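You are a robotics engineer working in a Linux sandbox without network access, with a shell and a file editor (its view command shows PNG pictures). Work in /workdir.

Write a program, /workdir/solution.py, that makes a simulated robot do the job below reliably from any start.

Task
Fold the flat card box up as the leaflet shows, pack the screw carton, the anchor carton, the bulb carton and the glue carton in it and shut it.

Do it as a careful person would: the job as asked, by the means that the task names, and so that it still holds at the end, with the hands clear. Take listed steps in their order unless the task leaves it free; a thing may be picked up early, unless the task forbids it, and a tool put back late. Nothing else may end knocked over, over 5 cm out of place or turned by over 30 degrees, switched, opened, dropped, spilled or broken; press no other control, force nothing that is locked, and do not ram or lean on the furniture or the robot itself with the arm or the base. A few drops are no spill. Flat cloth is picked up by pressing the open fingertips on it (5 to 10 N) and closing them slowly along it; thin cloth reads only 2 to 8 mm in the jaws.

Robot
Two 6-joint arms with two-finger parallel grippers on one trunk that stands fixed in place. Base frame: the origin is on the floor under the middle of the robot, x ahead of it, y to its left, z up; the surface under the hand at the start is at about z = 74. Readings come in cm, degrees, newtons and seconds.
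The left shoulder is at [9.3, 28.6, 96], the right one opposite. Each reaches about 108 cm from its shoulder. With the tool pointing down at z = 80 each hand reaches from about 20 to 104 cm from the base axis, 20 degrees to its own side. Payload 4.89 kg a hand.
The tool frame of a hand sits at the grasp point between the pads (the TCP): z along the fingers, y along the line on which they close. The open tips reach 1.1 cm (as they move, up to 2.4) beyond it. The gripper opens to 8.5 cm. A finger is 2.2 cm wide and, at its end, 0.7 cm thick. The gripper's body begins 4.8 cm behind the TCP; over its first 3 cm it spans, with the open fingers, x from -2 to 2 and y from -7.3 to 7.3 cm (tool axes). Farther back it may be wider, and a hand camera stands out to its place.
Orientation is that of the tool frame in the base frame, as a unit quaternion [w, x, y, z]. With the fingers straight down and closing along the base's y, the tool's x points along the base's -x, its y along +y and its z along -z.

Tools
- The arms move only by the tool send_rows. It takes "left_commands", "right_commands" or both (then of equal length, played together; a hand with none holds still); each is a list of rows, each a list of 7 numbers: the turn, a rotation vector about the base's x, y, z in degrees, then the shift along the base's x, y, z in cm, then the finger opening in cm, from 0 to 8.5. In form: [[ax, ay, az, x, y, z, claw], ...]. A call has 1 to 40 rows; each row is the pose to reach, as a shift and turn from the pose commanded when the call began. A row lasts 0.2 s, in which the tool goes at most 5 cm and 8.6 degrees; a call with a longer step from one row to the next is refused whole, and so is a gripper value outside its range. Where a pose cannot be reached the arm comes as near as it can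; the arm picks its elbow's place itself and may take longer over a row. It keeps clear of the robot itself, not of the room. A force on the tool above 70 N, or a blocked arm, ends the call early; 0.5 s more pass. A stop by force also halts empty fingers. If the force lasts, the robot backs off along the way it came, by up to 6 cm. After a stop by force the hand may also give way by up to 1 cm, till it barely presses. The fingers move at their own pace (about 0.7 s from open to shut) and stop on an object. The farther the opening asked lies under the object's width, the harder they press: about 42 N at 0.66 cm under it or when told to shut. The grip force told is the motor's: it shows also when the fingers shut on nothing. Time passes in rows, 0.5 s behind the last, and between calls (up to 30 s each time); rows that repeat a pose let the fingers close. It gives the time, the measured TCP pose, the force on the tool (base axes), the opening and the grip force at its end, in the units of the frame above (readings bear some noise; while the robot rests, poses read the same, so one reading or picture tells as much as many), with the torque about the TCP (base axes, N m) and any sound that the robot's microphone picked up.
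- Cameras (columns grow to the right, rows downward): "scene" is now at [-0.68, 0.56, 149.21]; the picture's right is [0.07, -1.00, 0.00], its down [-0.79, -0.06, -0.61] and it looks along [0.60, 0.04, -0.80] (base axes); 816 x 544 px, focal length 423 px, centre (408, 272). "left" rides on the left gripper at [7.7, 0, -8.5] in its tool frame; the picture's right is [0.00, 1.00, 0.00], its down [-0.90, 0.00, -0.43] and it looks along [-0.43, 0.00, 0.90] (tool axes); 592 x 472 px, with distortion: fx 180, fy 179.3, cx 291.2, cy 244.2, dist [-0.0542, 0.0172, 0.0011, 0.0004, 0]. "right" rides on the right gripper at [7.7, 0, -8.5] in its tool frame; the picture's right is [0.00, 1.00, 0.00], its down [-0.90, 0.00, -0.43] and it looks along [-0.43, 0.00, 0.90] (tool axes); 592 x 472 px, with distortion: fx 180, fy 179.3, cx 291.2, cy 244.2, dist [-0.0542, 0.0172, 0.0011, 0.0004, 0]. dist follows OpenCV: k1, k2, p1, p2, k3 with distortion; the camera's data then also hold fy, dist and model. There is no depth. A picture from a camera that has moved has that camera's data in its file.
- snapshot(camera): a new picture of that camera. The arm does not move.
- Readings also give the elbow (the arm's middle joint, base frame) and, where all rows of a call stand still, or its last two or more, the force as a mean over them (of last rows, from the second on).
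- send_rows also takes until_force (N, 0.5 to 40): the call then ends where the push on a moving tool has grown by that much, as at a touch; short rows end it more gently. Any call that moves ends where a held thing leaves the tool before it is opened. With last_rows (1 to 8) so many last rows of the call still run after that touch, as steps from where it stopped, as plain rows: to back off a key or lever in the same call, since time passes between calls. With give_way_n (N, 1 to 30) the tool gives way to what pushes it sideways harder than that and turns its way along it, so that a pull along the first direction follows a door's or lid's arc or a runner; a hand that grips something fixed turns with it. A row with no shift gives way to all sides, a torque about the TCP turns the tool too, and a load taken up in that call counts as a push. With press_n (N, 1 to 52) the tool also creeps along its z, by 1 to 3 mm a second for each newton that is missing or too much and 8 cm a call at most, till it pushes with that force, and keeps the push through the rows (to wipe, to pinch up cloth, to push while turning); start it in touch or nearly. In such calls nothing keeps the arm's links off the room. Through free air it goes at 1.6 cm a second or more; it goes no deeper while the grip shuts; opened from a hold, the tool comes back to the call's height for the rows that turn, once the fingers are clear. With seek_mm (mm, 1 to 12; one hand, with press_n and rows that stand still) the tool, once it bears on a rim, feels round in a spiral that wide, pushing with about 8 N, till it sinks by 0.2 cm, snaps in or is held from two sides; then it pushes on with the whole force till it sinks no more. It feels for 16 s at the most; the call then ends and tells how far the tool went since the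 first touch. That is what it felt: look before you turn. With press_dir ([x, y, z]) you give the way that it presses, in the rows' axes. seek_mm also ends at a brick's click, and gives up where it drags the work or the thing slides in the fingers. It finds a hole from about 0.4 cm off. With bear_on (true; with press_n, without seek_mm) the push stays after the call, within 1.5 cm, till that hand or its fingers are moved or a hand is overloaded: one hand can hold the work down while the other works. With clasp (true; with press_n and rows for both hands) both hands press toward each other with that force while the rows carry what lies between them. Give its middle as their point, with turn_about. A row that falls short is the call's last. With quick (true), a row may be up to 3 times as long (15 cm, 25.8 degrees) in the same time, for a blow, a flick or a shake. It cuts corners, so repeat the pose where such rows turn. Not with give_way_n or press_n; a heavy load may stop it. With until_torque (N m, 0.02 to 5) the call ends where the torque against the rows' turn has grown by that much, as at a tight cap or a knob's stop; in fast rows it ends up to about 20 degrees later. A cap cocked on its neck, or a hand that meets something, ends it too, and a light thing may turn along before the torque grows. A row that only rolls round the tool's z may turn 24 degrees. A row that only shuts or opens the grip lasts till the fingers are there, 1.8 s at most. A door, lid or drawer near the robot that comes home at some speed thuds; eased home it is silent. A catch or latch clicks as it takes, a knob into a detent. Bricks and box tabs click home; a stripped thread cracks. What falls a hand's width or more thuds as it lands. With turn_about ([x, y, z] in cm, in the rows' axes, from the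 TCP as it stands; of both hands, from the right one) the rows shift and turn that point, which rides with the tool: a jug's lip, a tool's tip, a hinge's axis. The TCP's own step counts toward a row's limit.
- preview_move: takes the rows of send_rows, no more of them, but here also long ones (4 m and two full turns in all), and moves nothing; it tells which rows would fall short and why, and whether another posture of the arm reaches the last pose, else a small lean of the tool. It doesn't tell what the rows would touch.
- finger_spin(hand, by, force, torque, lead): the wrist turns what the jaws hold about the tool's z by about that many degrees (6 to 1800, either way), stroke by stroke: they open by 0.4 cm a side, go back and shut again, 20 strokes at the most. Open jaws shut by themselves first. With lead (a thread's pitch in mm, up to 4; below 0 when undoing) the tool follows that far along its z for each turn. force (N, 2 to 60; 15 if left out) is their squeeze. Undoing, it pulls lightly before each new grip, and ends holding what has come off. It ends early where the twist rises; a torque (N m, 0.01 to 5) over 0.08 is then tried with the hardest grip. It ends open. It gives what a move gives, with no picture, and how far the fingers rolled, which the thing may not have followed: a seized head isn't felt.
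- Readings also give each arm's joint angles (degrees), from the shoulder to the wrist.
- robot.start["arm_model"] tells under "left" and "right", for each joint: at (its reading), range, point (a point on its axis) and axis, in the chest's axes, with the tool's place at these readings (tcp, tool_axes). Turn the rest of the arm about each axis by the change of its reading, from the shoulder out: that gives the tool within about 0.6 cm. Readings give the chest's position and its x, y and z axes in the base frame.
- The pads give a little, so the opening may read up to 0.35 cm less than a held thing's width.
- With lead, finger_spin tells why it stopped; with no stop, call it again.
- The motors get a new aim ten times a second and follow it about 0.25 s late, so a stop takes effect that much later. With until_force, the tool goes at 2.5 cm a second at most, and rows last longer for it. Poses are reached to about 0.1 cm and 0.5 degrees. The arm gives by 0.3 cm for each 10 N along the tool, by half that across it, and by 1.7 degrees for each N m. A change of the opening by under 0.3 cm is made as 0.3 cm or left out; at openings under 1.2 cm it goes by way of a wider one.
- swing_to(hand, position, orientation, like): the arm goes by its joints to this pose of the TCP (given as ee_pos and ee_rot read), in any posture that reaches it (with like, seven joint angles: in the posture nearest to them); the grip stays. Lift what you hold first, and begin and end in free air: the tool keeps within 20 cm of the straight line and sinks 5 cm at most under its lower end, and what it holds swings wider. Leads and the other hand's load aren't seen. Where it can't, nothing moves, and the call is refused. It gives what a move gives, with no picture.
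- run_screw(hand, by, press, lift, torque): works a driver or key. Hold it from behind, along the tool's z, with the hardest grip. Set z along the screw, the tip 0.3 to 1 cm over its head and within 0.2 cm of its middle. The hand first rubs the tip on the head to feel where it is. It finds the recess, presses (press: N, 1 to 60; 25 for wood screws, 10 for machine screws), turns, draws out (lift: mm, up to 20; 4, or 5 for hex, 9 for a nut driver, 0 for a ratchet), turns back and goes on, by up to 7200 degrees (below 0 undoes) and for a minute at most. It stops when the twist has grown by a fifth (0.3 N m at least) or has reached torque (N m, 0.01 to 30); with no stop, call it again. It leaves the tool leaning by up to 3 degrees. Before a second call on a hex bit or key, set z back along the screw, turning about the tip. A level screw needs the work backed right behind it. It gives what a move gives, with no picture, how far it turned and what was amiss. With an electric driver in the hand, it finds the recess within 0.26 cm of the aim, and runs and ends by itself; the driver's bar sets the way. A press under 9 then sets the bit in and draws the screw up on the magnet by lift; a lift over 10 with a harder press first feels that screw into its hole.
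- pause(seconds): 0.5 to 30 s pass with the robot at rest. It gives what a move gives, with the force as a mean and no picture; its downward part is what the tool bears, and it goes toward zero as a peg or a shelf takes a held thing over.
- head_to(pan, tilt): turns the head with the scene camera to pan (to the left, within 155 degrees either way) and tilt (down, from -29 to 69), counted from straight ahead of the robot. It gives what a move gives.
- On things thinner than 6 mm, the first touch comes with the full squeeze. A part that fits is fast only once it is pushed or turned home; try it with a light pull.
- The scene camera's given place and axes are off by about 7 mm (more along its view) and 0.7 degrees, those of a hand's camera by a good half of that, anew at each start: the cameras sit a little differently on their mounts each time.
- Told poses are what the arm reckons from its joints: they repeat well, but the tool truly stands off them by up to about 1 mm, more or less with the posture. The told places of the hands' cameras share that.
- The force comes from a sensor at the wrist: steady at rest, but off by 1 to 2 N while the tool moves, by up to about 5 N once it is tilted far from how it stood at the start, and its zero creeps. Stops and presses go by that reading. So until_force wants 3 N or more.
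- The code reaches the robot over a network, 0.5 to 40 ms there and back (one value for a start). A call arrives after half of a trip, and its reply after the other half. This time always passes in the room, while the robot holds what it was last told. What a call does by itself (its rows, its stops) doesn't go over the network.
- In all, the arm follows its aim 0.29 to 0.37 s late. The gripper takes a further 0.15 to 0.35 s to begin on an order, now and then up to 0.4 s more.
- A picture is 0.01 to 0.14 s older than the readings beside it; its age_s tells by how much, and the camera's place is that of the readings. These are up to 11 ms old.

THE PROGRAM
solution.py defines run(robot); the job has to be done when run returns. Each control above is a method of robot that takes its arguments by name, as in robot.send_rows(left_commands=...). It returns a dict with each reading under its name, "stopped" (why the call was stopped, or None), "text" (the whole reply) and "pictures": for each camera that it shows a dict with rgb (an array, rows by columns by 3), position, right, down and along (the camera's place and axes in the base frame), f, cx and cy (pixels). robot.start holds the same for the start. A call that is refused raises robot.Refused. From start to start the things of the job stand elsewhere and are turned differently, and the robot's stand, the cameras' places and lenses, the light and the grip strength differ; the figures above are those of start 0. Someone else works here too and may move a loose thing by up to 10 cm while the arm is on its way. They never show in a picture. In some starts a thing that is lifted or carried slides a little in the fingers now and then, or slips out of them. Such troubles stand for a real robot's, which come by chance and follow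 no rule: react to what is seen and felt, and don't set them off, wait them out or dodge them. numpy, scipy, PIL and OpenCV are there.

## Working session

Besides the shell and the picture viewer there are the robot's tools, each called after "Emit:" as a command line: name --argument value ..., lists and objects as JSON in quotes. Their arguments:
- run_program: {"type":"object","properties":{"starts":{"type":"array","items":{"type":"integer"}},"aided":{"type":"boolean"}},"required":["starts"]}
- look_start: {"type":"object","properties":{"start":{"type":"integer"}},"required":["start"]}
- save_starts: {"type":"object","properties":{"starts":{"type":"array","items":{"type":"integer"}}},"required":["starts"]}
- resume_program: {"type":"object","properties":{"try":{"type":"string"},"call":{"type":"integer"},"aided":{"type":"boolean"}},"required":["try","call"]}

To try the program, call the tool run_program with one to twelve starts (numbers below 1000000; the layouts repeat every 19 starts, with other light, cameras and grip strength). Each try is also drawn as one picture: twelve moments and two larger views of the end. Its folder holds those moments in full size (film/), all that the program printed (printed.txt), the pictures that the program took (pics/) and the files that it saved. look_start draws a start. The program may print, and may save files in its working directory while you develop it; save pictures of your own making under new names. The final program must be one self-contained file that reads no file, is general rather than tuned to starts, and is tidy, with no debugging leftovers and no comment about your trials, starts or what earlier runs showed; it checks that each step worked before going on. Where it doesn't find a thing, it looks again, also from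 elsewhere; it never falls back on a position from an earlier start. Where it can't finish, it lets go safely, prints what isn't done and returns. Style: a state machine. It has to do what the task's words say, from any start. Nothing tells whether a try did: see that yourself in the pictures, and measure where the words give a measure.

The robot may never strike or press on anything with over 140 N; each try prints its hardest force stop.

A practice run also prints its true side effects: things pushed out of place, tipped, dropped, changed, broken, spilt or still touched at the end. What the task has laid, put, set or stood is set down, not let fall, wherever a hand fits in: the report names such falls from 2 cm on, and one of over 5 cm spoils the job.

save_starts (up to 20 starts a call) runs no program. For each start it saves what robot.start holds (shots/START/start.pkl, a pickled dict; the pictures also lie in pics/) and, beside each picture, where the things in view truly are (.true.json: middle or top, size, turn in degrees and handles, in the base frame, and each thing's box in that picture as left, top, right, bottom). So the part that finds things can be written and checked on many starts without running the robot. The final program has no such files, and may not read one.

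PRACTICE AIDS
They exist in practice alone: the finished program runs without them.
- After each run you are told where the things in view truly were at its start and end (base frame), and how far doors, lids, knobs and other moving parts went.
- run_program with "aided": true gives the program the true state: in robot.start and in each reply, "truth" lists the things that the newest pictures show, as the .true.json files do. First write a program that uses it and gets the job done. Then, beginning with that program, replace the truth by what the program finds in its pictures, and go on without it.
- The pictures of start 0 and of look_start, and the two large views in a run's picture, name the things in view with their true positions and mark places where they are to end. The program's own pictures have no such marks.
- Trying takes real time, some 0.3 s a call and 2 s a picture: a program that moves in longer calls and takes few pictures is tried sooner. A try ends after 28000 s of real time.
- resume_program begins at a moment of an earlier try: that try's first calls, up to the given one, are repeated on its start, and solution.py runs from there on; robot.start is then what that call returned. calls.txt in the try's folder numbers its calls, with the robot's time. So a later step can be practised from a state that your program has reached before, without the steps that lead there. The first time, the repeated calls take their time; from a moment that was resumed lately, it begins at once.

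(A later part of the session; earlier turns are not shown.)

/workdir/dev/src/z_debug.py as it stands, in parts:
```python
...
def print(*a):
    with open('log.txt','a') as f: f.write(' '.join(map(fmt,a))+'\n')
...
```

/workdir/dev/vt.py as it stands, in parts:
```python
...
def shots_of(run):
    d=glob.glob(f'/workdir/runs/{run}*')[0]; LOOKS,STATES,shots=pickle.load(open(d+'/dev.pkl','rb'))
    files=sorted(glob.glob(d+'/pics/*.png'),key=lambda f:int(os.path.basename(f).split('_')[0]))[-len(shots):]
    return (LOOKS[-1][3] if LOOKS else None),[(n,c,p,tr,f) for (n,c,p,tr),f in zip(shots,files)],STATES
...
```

Emit:
run_program --starts '[380,381,382,383,385,386,387,388,392,394,396,398]' --aided false

```text
start 380: the program ran to its end; ended at 882 s after 420 calls; force stops 0; side effects: none; picture: runs/065_start380/film.png
truly, at the start (base frame, cm): flat card box middle [48.1, -4.9, 74.1], turned -175.0 degrees; screw carton middle [75.0, 27.9, 75.9], turned -90.0 degrees; flat card box inside top [48.2, -5.1, 74.3], turned -175.0 degrees; anchor carton middle [67.9, 27.5, 75.9], turned -87.0 degrees; bulb carton middle [60.7, 27.1, 76.2], turned -84.0 degrees; glue carton middle [53.5, 26.7, 75.8], turned -90.0 degrees; flat card box left side middle [59.8, -4.0, 74.1], turned to 0.0 degrees (shut 90.0, open 0.0); flat card box left back ear middle [60.8, -16.1, 74.1], turned to 0.0 degrees (shut 90.0, open 0.0); box leaflet middle [78.6, -17.1, 87.3], turned -96.0 degrees; flat card box back wall middle [49.2, -17.1, 74.1], turned to -0.0 degrees (shut 90.0, open 0.0); goods board middle [64.3, 27.3, 74.4], turned -87.0 degrees; flat card box left front ear middle [58.8, 8.2, 74.1], turned to -0.0 degrees (shut 90.0, open 0.0);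 flat card box front wall middle [47.1, 7.2, 74.1], turned to -0.0 degrees (shut 90.0, open 0.0); flat card box wall top middle [46.9, 10.1, 74.1], turned to -0.0 degrees (shut 90.0, open 0.0); flat card box right side middle [36.5, -5.9, 74.1], turned to 0.0 degrees (shut 90.0, open 0.0); flat card box inner wall middle [46.7, 13.0, 74.1], turned to 0.0 degrees (shut 90.0, open 0.0)
truly, at the end (base frame, cm): flat card box middle [51.8, -0.1, 74.1], turned 178.0 degrees; screw carton middle [48.9, -4.3, 75.3], turned -92.0 degrees; flat card box inside top [51.8, -0.3, 74.3], turned 178.0 degrees; anchor carton middle [54.6, 3.6, 75.3], turned -92.0 degrees; bulb carton middle [54.9, -4.0, 75.6], turned -92.0 degrees; glue carton middle [48.6, 3.2, 75.2], turned -92.0 degrees; flat card box left lid wing middle [59.9, -13.6, 87.6], turned to 96.5 degrees (shut 90.0, open 0.0); box leaflet middle [78.6, -17.1, 87.3], turned -96.0 degrees; flat card box lid flap middle [51.4, -15.5, 97.0], turned to 63.5 degrees (shut 90.0, open 0.0); flat card box lid middle [51.4, -15.2, 86.8], turned to 31.6 degrees (shut 90.0, open 0.0); flat card box left side middle [61.0, -0.4, 76.7], turned to 90.0 degrees (shut 90.0, open 0.0)
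truly, parts that move: flat card box left side turns from 90 (shut) to 0 (open) degrees: 0 at the start, 0 to 157.9 on the way, 90 at the end; flat card box left back ear turns from 90 (shut) to 0 (open) degrees: 0 at the start, -68.6 to 153.6 on the way, 88.3 at the end; flat card box back wall turns from 90 (shut) to 0 (open) degrees: -0 at the start, -1 to 90.5 on the way, 46.3 at the end; flat card box left front ear turns from 90 (shut) to 0 (open) degrees: -0 at the start, -68.7 to 155.8 on the way, 89.6 at the end; flat card box front wall turns from 90 (shut) to 0 (open) degrees: -0 at the start, -0 to 90.6 on the way, 89.5 at the end; flat card box wall top turns from 90 (shut) to 0 (open) degrees: -0 at the start, -0 to 97.9 on the way, 92.4 at the end; flat card box right side turns from 90 (shut) to 0 (open) degrees: 0 at the start, 0 to 157.8 on the way, 90 at the end; flat card box inner wall turns from 90 (shut) to 0 (open) degrees: 0 at the start, 0 to 108.7 on the way, 86.8 at the end

start 381: the program ran to its end; ended at 911 s after 406 calls; force stops 0; side effects: none; picture: runs/065_start381/film.png
truly, at the start (base frame, cm): flat card box middle [46.0, -16.5, 74.1], turned 161.0 degrees; screw carton middle [48.9, 15.0, 75.9], turned 98.0 degrees; flat card box inside top [46.0, -16.6, 74.3], turned 161.0 degrees; anchor carton middle [55.9, 16.4, 75.9], turned 101.0 degrees; bulb carton middle [63.0, 17.7, 76.2], turned 104.0 degrees; glue carton middle [70.1, 19.0, 75.8], turned 98.0 degrees; flat card box left side middle [57.1, -20.3, 74.1], turned to 0.0 degrees (shut 90.0, open 0.0); goods board middle [59.5, 17.0, 74.4], turned 101.0 degrees; box leaflet middle [76.2, -21.5, 87.3], turned -79.0 degrees; flat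 card box left back ear middle [53.0, -31.8, 74.1], turned to 0.0 degrees (shut 90.0, open 0.0); flat card box back wall middle [42.0, -28.0, 74.1], turned to -0.0 degrees (shut 90.0, open 0.0); flat card box left front ear middle [61.1, -8.8, 74.1], turned to -0.0 degrees (shut 90.0, open 0.0); flat card box front wall middle [50.1, -4.9, 74.1], turned to -0.0 degrees (shut 90.0, open 0.0); flat card box wall top middle [51.0, -2.2, 74.1], turned to -0.0 degrees (shut 90.0, open 0.0); flat card box right side middle [35.0, -12.6, 74.1], turned to 0.0 degrees (shut 90.0, open 0.0); flat card box inner wall middle [52.0, 0.5, 74.1], turned to 0.0 degrees (shut 90.0, open 0.0)
truly, at the end (base frame, cm): flat card box back wall middle [48.5, -23.1, 76.7], turned to 87.5 degrees (shut 90.0, open 0.0); flat card box right lid wing middle [37.8, -16.1, 77.2], turned to 94.7 degrees (shut 90.0, open 0.0); flat card box lid middle [46.2, -14.3, 79.2], turned to 92.5 degrees (shut 90.0, open 0.0); flat card box right side middle [37.2, -15.9, 76.7], turned to 90.1 degrees (shut 90.0, open 0.0); goods board middle [59.5, 17.0, 74.4], turned 101.0 degrees
truly, parts that move: flat card box left side turns from 90 (shut) to 0 (open) degrees: 0 at the start, 0 to 158.6 on the way, 90.5 at the end; flat card box left back ear turns from 90 (shut) to 0 (open) degrees: 0 at the start, -70.9 to 153.6 on the way, 89.5 at the end; flat card box back wall turns from 90 (shut) to 0 (open) degrees: -0 at the start, -0.8 to 90.5 on the way, 87.5 at the end; flat card box left front ear turns from 90 (shut) to 0 (open) degrees: -0 at the start, -70.9 to 154.5 on the way, 89.6 at the end; flat card box front wall turns from 90 (shut) to 0 (open) degrees: -0 at the start, -0 to 90.6 on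 the way, 89.4 at the end; flat card box wall top turns from 90 (shut) to 0 (open) degrees: -0 at the start, -0 to 95.3 on the way, 91.3 at the end; flat card box right side turns from 90 (shut) to 0 (open) degrees: 0 at the start, 0 to 158.2 on the way, 90.1 at the end; flat card box inner wall turns from 90 (shut) to 0 (open) degrees: 0 at the start, 0 to 133.9 on the way, 87.9 at the end

start 382: the program ran to its end; ended at 859 s after 385 calls; force stops 0; side effects: none; picture: runs/065_start382/film.png
truly, at the start (base frame, cm): flat card box middle [48.2, -12.6, 74.1], turned 162.0 degrees; screw carton middle [62.6, 19.5, 75.9], turned -107.0 degrees; flat card box inside top [48.1, -12.8, 74.3], turned 162.0 degrees; anchor carton middle [55.7, 21.2, 75.9], turned -104.0 degrees; bulb carton middle [48.7, 23.0, 76.2], turned -101.0 degrees; glue carton middle [41.7, 24.7, 75.8], turned -107.0 degrees; goods board middle [52.2, 22.1, 74.4], turned -104.0 degrees; box leaflet middle [76.7, -13.3, 87.3], turned -99.0 degrees; flat card box left side middle [59.3, -16.1, 74.1], turned to 0.0 degrees (shut 90.0, open 0.0); flat card box left front ear middle [63.0, -4.4, 74.1], turned to -0.0 degrees (shut 90.0, open 0.0); flat card box front wall middle [51.8, -0.9, 74.1], turned to -0.0 degrees (shut 90.0, open 0.0); flat card box wall top middle [52.7, 1.8, 74.1], turned to -0.0 degrees (shut 90.0, open 0.0); flat card box inner wall middle [53.6, 4.5, 74.1], turned to 0.0 degrees (shut 90.0, open 0.0); flat card box left back ear middle [55.7, -27.7, 74.1], turned to 0.0 degrees (shut 90.0, open 0.0); flat card box back wall middle [44.5, -24.3, 74.1], turned to -0.0 degrees (shut 90.0, open 0.0); flat card box right side middle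 [37.0, -9.1, 74.1], turned to 0.0 degrees (shut 90.0, open 0.0)
truly, at the end (base frame, cm): goods board middle [52.2, 22.1, 74.4], turned -104.0 degrees; flat card box back wall middle [50.1, -13.9, 76.7], turned to 87.5 degrees (shut 90.0, open 0.0)
truly, parts that move: flat card box left side turns from 90 (shut) to 0 (open) degrees: 0 at the start, 0 to 158.2 on the way, 90.7 at the end; flat card box left front ear turns from 90 (shut) to 0 (open) degrees: -0 at the start, -69.6 to 155.2 on the way, 89.6 at the end; flat card box front wall turns from 90 (shut) to 0 (open) degrees: -0 at the start, -0 to 90.5 on the way, 89.5 at the end; flat card box wall top turns from 90 (shut) to 0 (open) degrees: -0 at the start, -0 to 98.3 on the way, 92.7 at the end; flat card box inner wall turns from 90 (shut) to 0 (open) degrees: 0 at the start, 0 to 109 on the way, 86.5 at the end; flat card box left back ear turns from 90 (shut) to 0 (open) degrees: 0 at the start, -69.6 to 153.4 on the way, 89.5 at the end; flat card box back wall turns from 90 (shut) to 0 (open) degrees: -0 at the start, -1.6 to 90.5 on the way, 87.5 at the end; flat card box right side turns from 90 (shut) to 0 (open) degrees: 0 at the start, 0 to 158.2 on the way, 90.5 at the end

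start 383: the program ran to its end; ended at 820 s after 380 calls; force stops 0; side effects: none; picture: runs/065_start383/film.png
truly, at the start (base frame, cm): flat card box middle [54.8, -14.4, 74.1], turned 141.0 degrees; screw carton middle [48.7, 28.8, 75.9], turned 47.0 degrees; flat card box inside top [54.7, -14.6, 74.3], turned 141.0 degrees; anchor carton middle [54.2, 24.2, 75.9], turned 50.0 degrees; bulb carton middle [59.7, 19.6, 76.2], turned 53.0 degrees; glue carton middle [65.3, 15.0, 75.8], turned 47.0 degrees; flat card box right side middle [45.7, -7.0, 74.1], turned to 0.0 degrees (shut 90.0, open 0.0); flat card box back wall middle [47.1, -23.9, 74.1], turned to -0.0 degrees (shut 90.0, open 0.0); flat card box left side middle [63.9, -21.9, 74.1], turned to 0.0 degrees (shut 90.0, open 0.0); flat card box front wall middle [62.5, -5.0, 74.1], turned to -0.0 degrees (shut 90.0, open 0.0); flat card box wall top middle [64.4, -2.7, 74.1], turned to -0.0 degrees (shut 90.0, open 0.0); flat card box right back ear middle [38.0, -16.5, 74.1], turned to 0.0 degrees (shut 90.0, open 0.0); flat card box right front ear middle [53.5, 2.4, 74.1], turned to -0.0 degrees (shut 90.0, open 0.0); flat card box left back ear middle [56.2, -31.3, 74.1], turned to 0.0 degrees (shut 90.0, open 0.0); flat card box left front ear middle [71.6, -12.4, 74.1], turned to -0.0 degrees (shut 90.0, open 0.0); flat card box inner wall middle [66.2, -0.5, 74.1], turned to 0.0 degrees (shut 90.0, open 0.0)
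truly, at the end (base frame, cm): flat card box back wall middle [52.6, -21.6, 76.7], turned to 87.5 degrees (shut 90.0, open 0.0); goods board middle [57.0, 21.9, 74.4], turned 50.0 degrees; flat card box right lid wing middle [43.9, -12.3, 77.2], turned to 95.0 degrees (shut 90.0, open 0.0); flat card box lid middle [52.5, -12.5, 79.2], turned to 92.5 degrees (shut 90.0, open 0.0); flat card box right side middle [43.3, -11.9, 76.7], turned to 89.9 degrees (shut 90.0, open 0.0)
truly, parts that move: flat card box right side turns from 90 (shut) to 0 (open) degrees: 0 at the start, 0 to 156.1 on the way, 89.9 at the end; flat card box back wall turns from 90 (shut) to 0 (open) degrees: -0 at the start, -1.8 to 90.5 on the way, 87.5 at the end; flat card box left side turns from 90 (shut) to 0 (open) degrees: 0 at the start, 0 to 157.3 on the way, 89.9 at the end; flat card box front wall turns from 90 (shut) to 0 (open) degrees: -0 at the start, -0 to 90.6 on the way, 89.5 at the end; flat card box wall top turns from 90 (shut) to 0 (open) degrees: -0 at the start, -0 to 97.7 on the way, 93.7 at the end; flat card box right back ear turns from 90 (shut) to 0 (open) degrees: 0 at the start, -62.6 to 153.2 on the way, 89.5 at the end; flat card box right front ear turns from 90 (shut) to 0 (open) degrees: -0 at the start, -62.7 to 154.1 on the way, 89.6 at the end; flat card box left back ear turns from 90 (shut) to 0 (open) degrees: 0 at the start, -66.4 to 153.4 on the way, 89.5 at the end

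start 385: the program ran to its end; ended at 932 s after 424 calls; force stops 0; side effects: none; picture: runs/065_start385/film.png
truly, at the start (base frame, cm): flat card box middle [43.6, -9.9, 74.1], turned -179.0 degrees; screw carton middle [39.4, 19.9, 75.9], turned 121.0 degrees; flat card box inside top [43.6, -10.1, 74.3], turned -179.0 degrees; anchor carton middle [45.4, 24.0, 75.9], turned 124.0 degrees; bulb carton middle [51.3, 28.0, 76.2], turned 127.0 degrees; glue carton middle [57.2, 32.1, 75.8], turned 121.0 degrees; box leaflet middle [70.5, -17.0, 87.3], turned -95.0 degrees; flat card box left side middle [55.3, -9.7, 74.1], turned to 0.0 degrees (shut 90.0, open 0.0); flat card box left front ear middle [55.1, 2.5, 74.1], turned to -0.0 degrees (shut 90.0, open 0.0); flat card box left back ear middle [55.5, -21.9, 74.1], turned to 0.0 degrees (shut 90.0, open 0.0); flat card box front wall middle [43.4, 2.3, 74.1], turned to -0.0 degrees (shut 90.0, open 0.0); goods board middle [48.3, 26.0, 74.4], turned 124.0 degrees; flat card box wall top middle [43.3, 5.2, 74.1], turned to -0.0 degrees (shut 90.0, open 0.0); flat card box back wall middle [43.8, -22.2, 74.1], turned to -0.0 degrees (shut 90.0, open 0.0); flat card box inner wall middle [43.3, 8.0, 74.1], turned to 0.0 degrees (shut 90.0, open 0.0); flat card box right side middle [31.9, -10.2, 74.1], turned to 0.0 degrees (shut 90.0, open 0.0)
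truly, at the end (base frame, cm): flat card box back wall middle [44.6, -33.1, 76.7], turned to 87.5 degrees (shut 90.0, open 0.0); flat card box lid middle [42.3, -24.4, 79.2], turned to 92.5 degrees (shut 90.0, open 0.0); flat card box right lid wing middle [33.9, -26.1, 77.2], turned to 93.3 degrees (shut 90.0, open 0.0); flat card box right side middle [33.3, -25.9, 76.7], turned to 90.0 degrees (shut 90.0, open 0.0); goods board middle [48.3, 26.0, 74.4], turned 124.0 degrees; flat card box left side middle [51.0, -21.4, 76.7], turned to 89.9 degrees (shut 90.0, open 0.0); flat card box wall top middle [39.9, -14.6, 79.2], turned to 92.6 degrees (shut 90.0, open 0.0); flat card box lid flap middle [40.1, -15.4, 77.1], turned to 87.2 degrees (shut 90.0, open 0.0); flat card box inner wall middle [40.0, -15.0, 76.7], turned to 86.6 degrees (shut 90.0, open 0.0); flat card box front wall middle [39.8, -14.3, 76.7], turned to 89.5 degrees (shut 90.0, open 0.0)
truly, parts that move: flat card box left side turns from 90 (shut) to 0 (open) degrees: 0 at the start, 0 to 157.8 on the way, 89.9 at the end; flat card box left front ear turns from 90 (shut) to 0 (open) degrees: -0 at the start, -68.2 to 153.5 on the way, 89.6 at the end; flat card box left back ear turns from 90 (shut) to 0 (open) degrees: 0 at the start, -68.1 to 154.1 on the way, 89.5 at the end; flat card box front wall turns from 90 (shut) to 0 (open) degrees: -0 at the start, -0 to 90.5 on the way, 89.5 at the end; flat card box wall top turns from 90 (shut) to 0 (open) degrees: -0 at the start, -0 to 97.5 on the way, 92.6 at the end; flat card box back wall turns from 90 (shut) to 0 (open) degrees: -0 at the start, -1.3 to 90.5 on the way, 87.5 at the end; flat card box inner wall turns from 90 (shut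) to 0 (open) degrees: 0 at the start, 0 to 110.2 on the way, 86.6 at the end; flat card box right side turns from 90 (shut) to 0 (open) degrees: 0 at the start, 0 to 158.7 on the way, 90 at the end

start 386: the program ran to its end; ended at 841 s after 384 calls; force stops 0; side effects: none; picture: runs/065_start386/film.png
truly, at the start (base frame, cm): flat card box middle [42.0, -18.3, 74.1], turned 167.0 degrees; screw carton middle [51.3, 18.3, 75.9], turned -111.0 degrees; flat card box inside top [42.0, -18.4, 74.3], turned 167.0 degrees; anchor carton middle [44.4, 20.6, 75.9], turned -108.0 degrees; bulb carton middle [37.6, 22.8, 76.2], turned -105.0 degrees; glue carton middle [30.8, 25.1, 75.8], turned -111.0 degrees; flat card box left front ear middle [56.3, -9.0, 74.1], turned to -0.0 degrees (shut 90.0, open 0.0); box leaflet middle [68.5, -22.6, 87.3], turned -94.0 degrees; flat card box front wall middle [44.9, -6.4, 74.1], turned to -0.0 degrees (shut 90.0, open 0.0); flat card box wall top middle [45.5, -3.6, 74.1], turned to -0.0 degrees (shut 90.0, open 0.0); flat card box inner wall middle [46.2, -0.8, 74.1], turned to 0.0 degrees (shut 90.0, open 0.0); flat card box left side middle [53.5, -21.0, 74.1], turned to 0.0 degrees (shut 90.0, open 0.0); flat card box right front ear middle [33.5, -3.7, 74.1], turned to -0.0 degrees (shut 90.0, open 0.0); flat card box left back ear middle [50.6, -32.8, 74.1], turned to 0.0 degrees (shut 90.0, open 0.0); flat card box right side middle [30.6, -15.6, 74.1], turned to 0.0 degrees (shut 90.0, open 0.0); flat card box back wall middle [39.2, -30.2, 74.1], turned to -0.0 degrees (shut 90.0, open 0.0)
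truly, at the end (base frame, cm): goods board middle [41.0, 21.7, 74.4], turned -108.0 degrees; box leaflet middle [68.5, -22.6, 87.3], turned -94.0 degrees; flat card box wall top middle [47.9, 8.1, 79.2], turned to 92.2 degrees (shut 90.0, open 0.0)
truly, parts that move: flat card box left front ear turns from 90 (shut) to 0 (open) degrees: -0 at the start, -70.5 to 154.7 on the way, 89.6 at the end; flat card box front wall turns from 90 (shut) to 0 (open) degrees: -0 at the start, -0 to 90.5 on the way, 89.5 at the end; flat card box wall top turns from 90 (shut) to 0 (open) degrees: -0 at the start, -0 to 97.6 on the way, 92.2 at the end; flat card box inner wall turns from 90 (shut) to 0 (open) degrees: 0 at the start, 0 to 111.1 on the way, 87 at the end; flat card box left side turns from 90 (shut) to 0 (open) degrees: 0 at the start, 0 to 158.4 on the way, 89.9 at the end; flat card box right front ear turns from 90 (shut) to 0 (open) degrees: -0 at the start, -70.7 to 154.3 on the way, 89.6 at the end; flat card box left back ear turns from 90 (shut) to 0 (open) degrees: 0 at the start, -70.4 to 155.1 on the way, 89.5 at the end; flat card box right side turns from 90 (shut) to 0 (open) degrees: 0 at the start, 0 to 158.5 on the way, 89.9 at the end

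start 387: the program ran to its end; ended at 866 s after 386 calls; force stops 0; side effects: none; picture: runs/065_start387/film.png
truly, at the start (base frame, cm): flat card box middle [40.5, -15.8, 74.1], turned 180.0 degrees; screw carton middle [65.7, 25.3, 75.9], turned -65.0 degrees; flat card box inside top [40.5, -15.9, 74.3], turned 180.0 degrees; anchor carton middle [59.3, 22.0, 75.9], turned -62.0 degrees; bulb carton middle [52.9, 18.7, 76.2], turned -59.0 degrees; glue carton middle [46.5, 15.3, 75.8], turned -65.0 degrees; box leaflet middle [72.1, -18.5, 87.3], turned -99.0 degrees; goods board middle [56.1, 20.3, 74.4], turned -62.0 degrees; flat card box left side middle [52.2, -15.8, 74.1], turned to 0.0 degrees (shut 90.0, open 0.0); flat card box left front ear middle [52.2, -3.5, 74.1], turned to -0.0 degrees (shut 90.0, open 0.0); flat card box left back ear middle [52.2, -28.0, 74.1], turned to 0.0 degrees (shut 90.0, open 0.0); flat card box front wall middle [40.5, -3.5, 74.1], turned to -0.0 degrees (shut 90.0, open 0.0); flat card box wall top middle [40.5, -0.6, 74.1], turned to -0.0 degrees (shut 90.0, open 0.0); flat card box back wall middle [40.5, -28.0, 74.1], turned to -0.0 degrees (shut 90.0, open 0.0); flat card box inner wall middle [40.5, 2.2, 74.1], turned to 0.0 degrees (shut 90.0, open 0.0); flat card box right side middle [28.8, -15.8, 74.1], turned to 0.0 degrees (shut 90.0, open 0.0)
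truly, at the end (base frame, cm): flat card box back wall middle [45.6, -32.9, 76.7], turned to 87.5 degrees (shut 90.0, open 0.0); flat card box lid middle [43.8, -24.0, 79.2], turned to 92.5 degrees (shut 90.0, open 0.0); flat card box right lid wing middle [35.3, -25.3, 77.2], turned to 93.7 degrees (shut 90.0, open 0.0); flat card box right side middle [34.7, -25.0, 76.7], turned to 90.6 degrees (shut 90.0, open 0.0); flat card box left side middle [52.6, -21.5, 76.7], turned to 90.6 degrees (shut 90.0, open 0.0); flat card box wall top middle [41.9, -14.1, 79.2], turned to 91.2 degrees (shut 90.0, open 0.0); goods board middle [56.1, 20.3, 74.4], turned -62.0 degrees; flat card box lid flap middle [42.0, -14.9, 77.1], turned to 87.2 degrees (shut 90.0, open 0.0); flat card box inner wall middle [42.0, -14.5, 76.7], turned to 88.0 degrees (shut 90.0, open 0.0); flat card box front wall middle [41.8, -13.8, 76.7], turned to 89.4 degrees (shut 90.0, open 0.0)
truly, parts that move: flat card box left side turns from 90 (shut) to 0 (open) degrees: 0 at the start, 0 to 158.6 on the way, 90.6 at the end; flat card box left front ear turns from 90 (shut) to 0 (open) degrees: -0 at the start, -70.9 to 152.7 on the way, 89.6 at the end; flat card box left back ear turns from 90 (shut) to 0 (open) degrees: 0 at the start, -70.8 to 154.1 on the way, 89.5 at the end; flat card box front wall turns from 90 (shut) to 0 (open) degrees: -0 at the start, -0 to 90.6 on the way, 89.4 at the end; flat card box wall top turns from 90 (shut) to 0 (open) degrees: -0 at the start, -0 to 95.2 on the way, 91.2 at the end; flat card box back wall turns from 90 (shut) to 0 (open) degrees: -0 at the start, -0.5 to 90.5 on the way, 87.5 at the end; flat card box inner wall turns from 90 (shut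) to 0 (open) degrees: 0 at the start, 0 to 132.7 on the way, 88 at the end; flat card box right side turns from 90 (shut) to 0 (open) degrees: 0 at the start, 0 to 158.4 on the way, 90.6 at the end

start 388: the program ran to its end; ended at 874 s after 406 calls; force stops 0; side effects: none; picture: runs/065_start388/film.png
truly, at the start (base frame, cm): flat card box middle [48.0, -17.6, 74.1], turned 154.0 degrees; screw carton middle [69.7, 31.1, 75.9], turned -36.0 degrees; flat card box inside top [47.9, -17.8, 74.3], turned 154.0 degrees; anchor carton middle [65.8, 25.0, 75.9], turned -33.0 degrees; bulb carton middle [61.9, 19.0, 76.2], turned -30.0 degrees; glue carton middle [58.0, 12.9, 75.8], turned -36.0 degrees; box leaflet middle [83.1, -19.2, 87.3], turned -100.0 degrees; flat card box left front ear middle [63.9, -11.9, 74.1], turned to -0.0 degrees (shut 90.0, open 0.0); flat card box left side middle [58.5, -22.9, 74.1], turned to -0.0 degrees (shut 90.0, open 0.0); flat card box front wall middle [53.5, -6.7, 74.1], turned to -0.0 degrees (shut 90.0, open 0.0); goods board middle [63.8, 22.0, 74.4], turned -33.0 degrees; flat card box wall top middle [54.7, -4.1, 74.1], turned to -0.0 degrees (shut 90.0, open 0.0); flat card box inner wall middle [56.0, -1.6, 74.1], turned to -0.0 degrees (shut 90.0, open 0.0); flat card box left back ear middle [53.0, -33.8, 74.1], turned to 0.0 degrees (shut 90.0, open 0.0); flat card box right front ear middle [43.0, -1.5, 74.1], turned to -0.0 degrees (shut 90.0, open 0.0); flat card box back wall middle [42.6, -28.6, 74.1], turned to -0.0 degrees (shut 90.0, open 0.0)
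truly, at the end (base frame, cm): flat card box back wall middle [53.4, -25.4, 76.7], turned to 87.5 degrees (shut 90.0, open 0.0); flat card box right lid wing middle [44.7, -16.1, 77.2], turned to 94.0 degrees (shut 90.0, open 0.0); flat card box lid middle [53.3, -16.3, 79.2], turned to 92.5 degrees (shut 90.0, open 0.0); flat card box right side middle [44.1, -15.8, 76.7], turned to 89.9 degrees (shut 90.0, open 0.0); goods board middle [63.8, 22.0, 74.4], turned -33.0 degrees
truly, parts that move: flat card box left front ear turns from 90 (shut) to 0 (open) degrees: -0 at the start, -68.2 to 154.7 on the way, 89.6 at the end; flat card box left side turns from 90 (shut) to 0 (open) degrees: -0 at the start, -0 to 157.8 on the way, 89.9 at the end; flat card box front wall turns from 90 (shut) to 0 (open) degrees: -0 at the start, -0 to 90.5 on the way, 89.5 at the end; flat card box wall top turns from 90 (shut) to 0 (open) degrees: -0 at the start, -0 to 97 on the way, 92.3 at the end; flat card box inner wall turns from 90 (shut) to 0 (open) degrees: -0 at the start, -0 to 108.9 on the way, 86.9 at the end; flat card box left back ear turns from 90 (shut) to 0 (open) degrees: 0 at the start, -68.2 to 154.7 on the way, 89.5 at the end; flat card box right front ear turns from 90 (shut) to 0 (open) degrees: -0 at the start, -71.1 to 153.6 on the way, 89.6 at the end; flat card box back wall turns from 90 (shut) to 0 (open) degrees: -0 at the start, -1.7 to 90.5 on the way, 87.5 at the end

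start 392: the program ran to its end; ended at 810 s after 357 calls; force stops 0; side effects: none; picture: runs/065_start392/film.png
truly, at the start (base frame, cm): flat card box middle [50.4, -10.4, 74.1], turned 171.0 degrees; screw carton middle [75.3, 26.7, 75.9], turned -68.0 degrees; flat card box inside top [50.4, -10.6, 74.3], turned 171.0 degrees; anchor carton middle [68.7, 23.7, 75.9], turned -65.0 degrees; bulb carton middle [62.2, 20.7, 76.2], turned -62.0 degrees; glue carton middle [55.6, 17.7, 75.8], turned -68.0 degrees; flat card box left side middle [62.0, -12.2, 74.1], turned to 0.0 degrees (shut 90.0, open 0.0); flat card box left front ear middle [63.8, -0.1, 74.1], turned to -0.0 degrees (shut 90.0, open 0.0); flat card box left back ear middle [60.1, -24.2, 74.1], turned to 0.0 degrees (shut 90.0, open 0.0); flat card box front wall middle [52.3, 1.7, 74.1], turned to -0.0 degrees (shut 90.0, open 0.0); flat card box back wall middle [48.6, -22.5, 74.1], turned to -0.0 degrees (shut 90.0, open 0.0); flat card box wall top middle [52.7, 4.5, 74.1], turned to -0.0 degrees (shut 90.0, open 0.0); box leaflet middle [84.2, -22.1, 87.3], turned -72.0 degrees; flat card box inner wall middle [53.1, 7.3, 74.1], turned to 0.0 degrees (shut 90.0, open 0.0); flat card box right side middle [38.8, -8.7, 74.1], turned to 0.0 degrees (shut 90.0, open 0.0); goods board middle [65.5, 22.2, 74.4], turned -65.0 degrees
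truly, at the end (base frame, cm): flat card box back wall middle [51.2, -21.7, 76.7], turned to 87.5 degrees (shut 90.0, open 0.0); flat card box right lid wing middle [41.7, -13.2, 77.2], turned to 94.1 degrees (shut 90.0, open 0.0); flat card box lid middle [50.3, -12.6, 79.2], turned to 92.5 degrees (shut 90.0, open 0.0); flat card box right side middle [41.1, -12.8, 76.7], turned to 89.8 degrees (shut 90.0, open 0.0)
truly, parts that move: flat card box left side turns from 90 (shut) to 0 (open) degrees: 0 at the start, 0 to 158.5 on the way, 90.6 at the end; flat card box left front ear turns from 90 (shut) to 0 (open) degrees: -0 at the start, -70.5 to 154.4 on the way, 89.6 at the end; flat card box left back ear turns from 90 (shut) to 0 (open) degrees: 0 at the start, -70.5 to 152.1 on the way, 89.5 at the end; flat card box front wall turns from 90 (shut) to 0 (open) degrees: -0 at the start, -0 to 90.6 on the way, 89.5 at the end; flat card box back wall turns from 90 (shut) to 0 (open) degrees: -0 at the start, -0.4 to 90.5 on the way, 87.5 at the end; flat card box wall top turns from 90 (shut) to 0 (open) degrees: -0 at the start, -0 to 95.2 on the way, 93.4 at the end; flat card box inner wall turns from 90 (shut) to 0 (open) degrees: 0 at the start, 0 to 132.6 on the way, 85.7 at the end; flat card box right side turns from 90 (shut) to 0 (open) degrees: 0 at the start, 0 to 158.4 on the way, 89.8 at the end

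start 394: the program ran to its end; ended at 789 s after 361 calls; force stops 0; side effects: none; picture: runs/065_start394/film.png
truly, at the start (base frame, cm): flat card box middle [57.0, -13.6, 74.1], turned -177.0 degrees; screw carton middle [70.0, 38.0, 75.9], turned -28.0 degrees; flat card box inside top [57.0, -13.8, 74.3], turned -177.0 degrees; anchor carton middle [66.9, 31.5, 75.9], turned -25.0 degrees; bulb carton middle [63.9, 24.9, 76.2], turned -22.0 degrees; glue carton middle [60.8, 18.4, 75.8], turned -28.0 degrees; goods board middle [65.4, 28.2, 74.4], turned -25.0 degrees; flat card box right side middle [45.3, -14.2, 74.1], turned to 0.0 degrees (shut 90.0, open 0.0); flat card box back wall middle [57.6, -25.8, 74.1], turned to -0.0 degrees (shut 90.0, open 0.0); flat card box right back ear middle [45.9, -26.3, 74.1], turned to 0.0 degrees (shut 90.0, open 0.0); flat card box front wall middle [56.5, -1.4, 74.1], turned to -0.0 degrees (shut 90.0, open 0.0); flat card box left side middle [68.7, -13.1, 74.1], turned to 0.0 degrees (shut 90.0, open 0.0); flat card box right front ear middle [44.8, -1.9, 74.1], turned to -0.0 degrees (shut 90.0, open 0.0); flat card box left back ear middle [69.3, -25.3, 74.1], turned to 0.0 degrees (shut 90.0, open 0.0); flat card box wall top middle [56.3, 1.5, 74.1], turned to -0.0 degrees (shut 90.0, open 0.0); flat card box inner wall middle [56.2, 4.3, 74.1], turned to -0.0 degrees (shut 90.0, open 0.0)
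truly, at the end (base frame, cm): flat card box back wall middle [52.6, -19.1, 76.7], turned to 87.5 degrees (shut 90.0, open 0.0); goods board middle [65.4, 28.2, 74.4], turned -25.0 degrees
truly, parts that move: flat card box right side turns from 90 (shut) to 0 (open) degrees: 0 at the start, 0 to 157.8 on the way, 90 at the end; flat card box back wall turns from 90 (shut) to 0 (open) degrees: -0 at the start, -0.7 to 90.5 on the way, 87.5 at the end; flat card box right back ear turns from 90 (shut) to 0 (open) degrees: 0 at the start, -68.4 to 154.8 on the way, 89.5 at the end; flat card box front wall turns from 90 (shut) to 0 (open) degrees: -0 at the start, -0 to 90.5 on the way, 89.5 at the end; flat card box left side turns from 90 (shut) to 0 (open) degrees: 0 at the start, 0 to 157.8 on the way, 89.9 at the end; flat card box right front ear turns from 90 (shut) to 0 (open) degrees: -0 at the start, -68.5 to 154.4 on the way, 89.6 at the end; flat card box left back ear turns from 90 (shut) to 0 (open) degrees: 0 at the start, -68.4 to 155.3 on the way, 89.5 at the end; flat card box wall top turns from 90 (shut) to 0 (open) degrees: -0 at the start, -0 to 97.6 on the way, 93.6 at the end

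start 396: the program ran to its end; ended at 870 s after 393 calls; force stops 0; side effects: none; picture: runs/065_start396/film.png
truly, at the start (base frame, cm): flat card box middle [37.6, -9.3, 74.1], turned -160.0 degrees; screw carton middle [34.4, 30.0, 75.9], turned 38.0 degrees; flat card box inside top [37.6, -9.5, 74.3], turned -160.0 degrees; anchor carton middle [39.1, 24.5, 75.9], turned 41.0 degrees; bulb carton middle [43.9, 19.1, 76.2], turned 44.0 degrees; glue carton middle [48.6, 13.6, 75.8], turned 38.0 degrees; flat card box left side middle [48.6, -5.2, 74.1], turned to 0.0 degrees (shut 90.0, open 0.0); flat card box left back ear middle [52.7, -16.7, 74.1], turned to 0.0 degrees (shut 90.0, open 0.0); box leaflet middle [72.4, -26.4, 87.3], turned -102.0 degrees; flat card box left front ear middle [44.3, 6.2, 74.1], turned to -0.0 degrees (shut 90.0, open 0.0); flat card box back wall middle [41.8, -20.8, 74.1], turned to -0.0 degrees (shut 90.0, open 0.0); flat card box left lid wing middle [56.0, -28.4, 74.1], turned to 0.0 degrees (shut 90.0, open 0.0); flat card box front wall middle [33.3, 2.2, 74.1], turned to -0.0 degrees (shut 90.0, open 0.0); flat card box wall top middle [32.3, 4.9, 74.1], turned to -0.0 degrees (shut 90.0, open 0.0); goods board middle [41.5, 21.8, 74.4], turned 41.0 degrees; flat card box inner wall middle [31.4, 7.6, 74.1], turned to 0.0 degrees (shut 90.0, open 0.0)
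truly, at the end (base frame, cm): goods board middle [41.5, 21.8, 74.4], turned 41.0 degrees; flat card box back wall middle [49.6, -15.2, 76.7], turned to 87.5 degrees (shut 90.0, open 0.0); box leaflet middle [72.4, -26.4, 87.3], turned -102.0 degrees
truly, parts that move: flat card box left side turns from 90 (shut) to 0 (open) degrees: 0 at the start, 0 to 158.6 on the way, 90.2 at the end; flat card box left back ear turns from 90 (shut) to 0 (open) degrees: 0 at the start, -70.8 to 154.7 on the way, 89.5 at the end; flat card box left front ear turns from 90 (shut) to 0 (open) degrees: -0 at the start, -70.9 to 152.5 on the way, 89.6 at the end; flat card box back wall turns from 90 (shut) to 0 (open) degrees: -0 at the start, -0.5 to 90.5 on the way, 87.5 at the end; flat card box left lid wing turns from 90 (shut) to 0 (open) degrees: 0 at the start, 0 to 164.5 on the way, 96.4 at the end; flat card box front wall turns from 90 (shut) to 0 (open) degrees: -0 at the start, -0 to 90.6 on the way, 89.4 at the end; flat card box wall top turns from 90 (shut) to 0 (open) degrees: -0 at the start, -0.2 to 95.3 on the way, 91.4 at the end; flat card box inner wall turns from 90 (shut) to 0 (open) degrees: 0 at the start, 0 to 132 on the way, 87.8 at the end

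start 398: the program ran to its end; ended at 885 s after 399 calls; force stops 0; side effects: none; picture: runs/065_start398/film.png
truly, at the start (base frame, cm): flat card box middle [47.6, -13.6, 74.1], turned 152.0 degrees; screw carton middle [51.4, 22.2, 75.9], turned 107.0 degrees; flat card box inside top [47.6, -13.7, 74.3], turned 152.0 degrees; anchor carton middle [58.1, 24.6, 75.9], turned 110.0 degrees; bulb carton middle [64.9, 27.0, 76.2], turned 113.0 degrees; glue carton middle [71.7, 29.5, 75.8], turned 107.0 degrees; goods board middle [61.5, 25.8, 74.4], turned 110.0 degrees; flat card box front wall middle [53.3, -2.8, 74.1], turned to -0.0 degrees (shut 90.0, open 0.0); flat card box wall top middle [54.7, -0.2, 74.1], turned to -0.0 degrees (shut 90.0, open 0.0); flat card box inner wall middle [56.0, 2.3, 74.1], turned to 0.0 degrees (shut 90.0, open 0.0); flat card box left front ear middle [63.7, -8.2, 74.1], turned to -0.0 degrees (shut 90.0, open 0.0); flat card box left side middle [58.0, -19.0, 74.1], turned to 0.0 degrees (shut 90.0, open 0.0); flat card box right front ear middle [43.0, 2.7, 74.1], turned to -0.0 degrees (shut 90.0, open 0.0); box leaflet middle [84.1, -10.2, 87.3], turned -109.0 degrees; flat card box right side middle [37.3, -8.1, 74.1], turned to 0.0 degrees (shut 90.0, open 0.0); flat card box back wall middle [42.0, -24.4, 74.1], turned to -0.0 degrees (shut 90.0, open 0.0)
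truly, at the end (base frame, cm): goods board middle [61.5, 25.8, 74.4], turned 110.0 degrees; flat card box back wall middle [50.8, -17.5, 76.7], turned to 87.5 degrees (shut 90.0, open 0.0)
truly, parts that move: flat card box front wall turns from 90 (shut) to 0 (open) degrees: -0 at the start, -0 to 90.6 on the way, 89.4 at the end; flat card box wall top turns from 90 (shut) to 0 (open) degrees: -0 at the start, -0 to 95.2 on the way, 91.6 at the end; flat card box inner wall turns from 90 (shut) to 0 (open) degrees: 0 at the start, 0 to 132.2 on the way, 87.6 at the end; flat card box left front ear turns from 90 (shut) to 0 (open) degrees: -0 at the start, -68.7 to 153.8 on the way, 89.6 at the end; flat card box left side turns from 90 (shut) to 0 (open) degrees: 0 at the start, 0 to 157.9 on the way, 90 at the end; flat card box right front ear turns from 90 (shut) to 0 (open) degrees: -0 at the start, -69.8 to 154.4 on the way, 89.6 at the end; flat card box right side turns from 90 (shut) to 0 (open) degrees: 0 at the start, 0 to 158.2 on the way, 89.9 at the end; flat card box back wall turns from 90 (shut) to 0 (open) degrees: -0 at the start, -0.6 to 90.5 on the way, 87.5 at the end
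```

```bash
cd /workdir/dev; ./S | sed -E "s/<! #[0-9]+ \['heard: click, click'\]>/cc/"
```

```text
15:30
# 065_start380 maxm0.15 |sides#38 L O L O L |front#148 cc L P |anels#199 L O O slide L O |pack#289 s.25 s.15 s.12 G7.4 D0.01 s.13 a.06 a.05 G8.3 D-0.13 a.09 b.07 b.04 G7.8 D-0.07 b.07 g.11 g.10 G8.6 D-0.14 g.05 |shut#359 [#374 m0.15 ] <Setback in shutting the lid: the box does not look as it should> <! #380 ['right hand out of reach, approached as far as the arm can: row 22 (row 22: joint 3 at its end (1 is at the shoulder); short by 1.1']> <Setback in shutting the lid: a move ended early: out of reach> <! #382 ['right hand out of reach, approached as far as the arm can: row 2 (row 2: joint 3 at its end (1 is at the shoulder); short by 0.8 c']> <Setback in shutting the lid: a move ended early: out of reach> <Not done: shutting the lid> <END #420 t=882>
# 065_start381 maxm0.07 |sides#47 L O L O L |front#159 cc L P |anels#211 L O L O slide L O |pack#302 s.08 s.13 s.11 G8.9 D-0.09 s.09 a.05 a.05 G8.0 D-0.14 a.05 b.06 b.04 G7.7 D-0.12 b.06 g.11 g.10 G8.1 D-0.13 g.06 |shut#372 <OK> <END #406 t=911>
# 065_start382 maxm0.09 |sides#29 L O L O L |front#140 cc L P |anels#191 L O O slide L O |pack#281 s.19 s.14 s.14 G7.2 D-0.17 s.13 a.08 a.08 G7.3 D-0.13 a.07 b.07 b.05 G8.9 D-0.03 b.07 g.10 g.11 G8.8 D-0.11 g.04 |shut#351 <OK> <END #385 t=859>
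# 065_start383 maxm0.06 |sides#47 L O L O L |front#161 cc L P |anels#212 L O O L O |pack#274 s.10 s.12 s.12 G5.3 D0 s.10 a.09 a.10 G5.7 D-0.17 a.07 b.06 b.05 G6.2 D-0.11 b.05 g.15 g.09 g.10 G5.7 D-0.11 g.04 |shut#346 <OK> <END #380 t=820>
# 065_start385 maxm0.09 |sides#38 L O L O L |front#149 cc L P |anels#202 L O L O slide L O |pack#294 s.09 s.08 s.08 G6.5 <Setback in packing the four cartons: a move ended early: stopped in row 4 (left hand): the held thing left the tool; the commanded pose is now the mea> |anels#318 |pack#318 s- s.12 s.09 s.10 G7.5 D-0.1 s.10 a.06 a.06 G5.6 D0.13 a.06 b.04 b.03 G8.0 D-0.06 b.06 g.07 g.07 G7.3 D-0.12 g.04 |shut#390 <OK> <END #424 t=932>
# 065_start386 maxm0.07 |sides#29 L O L O L |front#138 cc L P |anels#189 L O O slide L O |pack#278 s.21 s.16 s.16 G6.4 D-0.12 s.15 a.10 a.10 G5.5 D-0.16 a.08 b.06 b.06 G9.0 D-0.12 b.07 g.10 g.11 G7.0 D-0.08 g.04 |shut#348 <OK> <END #384 t=841>
# 065_start387 maxm0.11 |sides#29 L O L O L |front#139 cc L P |anels#191 L O L O slide L O |pack#282 s.29 s.11 s.08 G5.6 D-0.09 s.14 a.06 a.07 G6.1 D-0.21 a.07 b.04 b.05 G6.5 D-0.11 b.07 g.13 g.11 G6.0 D-0.11 g.05 |shut#352 <OK> <END #386 t=866>
# 065_start388 maxm0.06 |sides#47 L O L O L |front#159 cc L P |anels#211 L O O slide L O |pack#300 s.24 s.08 s.08 G6.7 D-0.16 s.11 a1.64 a.06 a2.23 G6.7 D-0.13 a.08 b.04 b.04 G7.4 D-0.12 b.07 g.09 g.08 G5.4 D-0.16 g.04 |shut#372 <OK> <END #406 t=874>
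# 065_start392 maxm0.1 |sides#29 L O L O L |front#139 cc L P |anels#190 L O O L O |pack#253 s.29 s.10 s.09 G8.4 D-0.18 s.13 a.06 a.05 G6.2 D-0.16 a.08 b.04 b.06 G8.4 D-0.12 b.07 g.12 g.10 G6.4 D-0.09 g.06 |shut#323 <OK> <END #357 t=810>
# 065_start394 maxm0.07 |sides#29 L O L O L |front#141 cc L P |anels#193 L O L O L O |pack#257 s.20 s.10 s.08 G6.7 D-0.17 s.11 a.06 a.04 G7.6 D-0.15 a.09 b.04 b.04 G5.8 D-0.08 b.07 g.07 g.07 G7.1 D-0.1 g.05 |shut#327 <OK> <END #361 t=789>
# 065_start396 maxm0.05 |sides#38 L O L O L |front#148 cc L P |anels#200 L O O slide L O |pack#289 s.13 s.15 s.15 G7.6 D-0.15 s.15 a.12 a.13 G7.6 D0.3 a.08 b.07 b.06 G7.4 D-0.15 b.07 g.11 g.10 G7.8 D-0.12 g.04 |shut#359 <OK> <END #393 t=870>
# 065_start398 maxm0.06 |sides#38 L O L O L |front#153 cc L P |anels#205 L O O slide L O |pack#294 s.10 s.09 s.08 G7.1 D-0.22 s.13 a.05 a.16 G7.9 D-0.16 a.09 b.04 b.05 G5.7 D-0.13 b.08 g.12 g.10 G7.3 D-0.14 g.04 |shut#364 <OK> <END #399 t=884>
```

```bash
cd /workdir/dev; cp -r src src_065; sed -n '/== shut/,$p' ../runs/065_start380/log.txt | cut -c1-150 | head -9; python - <<'E'
from vt import *
B,S,_=shots_of('065_start380'); print([(s[0],s[1][0]) for s in S if s[0]>366][:9])
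B,S,_=shots_of('065_start388'); print([(s[0],s[1][0]) for s in S if 316<s[0]<330])
E
./P 3 0.62 065_start380:372,373,374,379 065_start388:321,325
```

```text
== shut #359 t=789
  look #370 (51.6,-4.2,-1.6)  m0.06 
  look #374 (51.6,-4.2,-1.6)  m0.15 the box does not look as it should
Setback in shutting the lid: the box does not look as it should
== recover #374 t=816
   ! #380 ['right hand out of reach, approached as far as the arm can: row 22 (row 22: joint 3 at its end (1 is at the shoulder); short by 1.1']
Setback in shutting the lid: a move ended early: out of reach
   ! #382 ['right hand out of reach, approached as far as the arm can: row 2 (row 2: joint 3 at its end (1 is at the shoulder); short by 0.8 c']
Setback in shutting the lid: a move ended early: out of reach
[(368, 's'), (369, 'l'), (370, 'r'), (372, 's'), (373, 'l'), (374, 'r'), (379, 's')]
[(319, 'l'), (321, 'l'), (323, 'l'), (325, 'l')]
```

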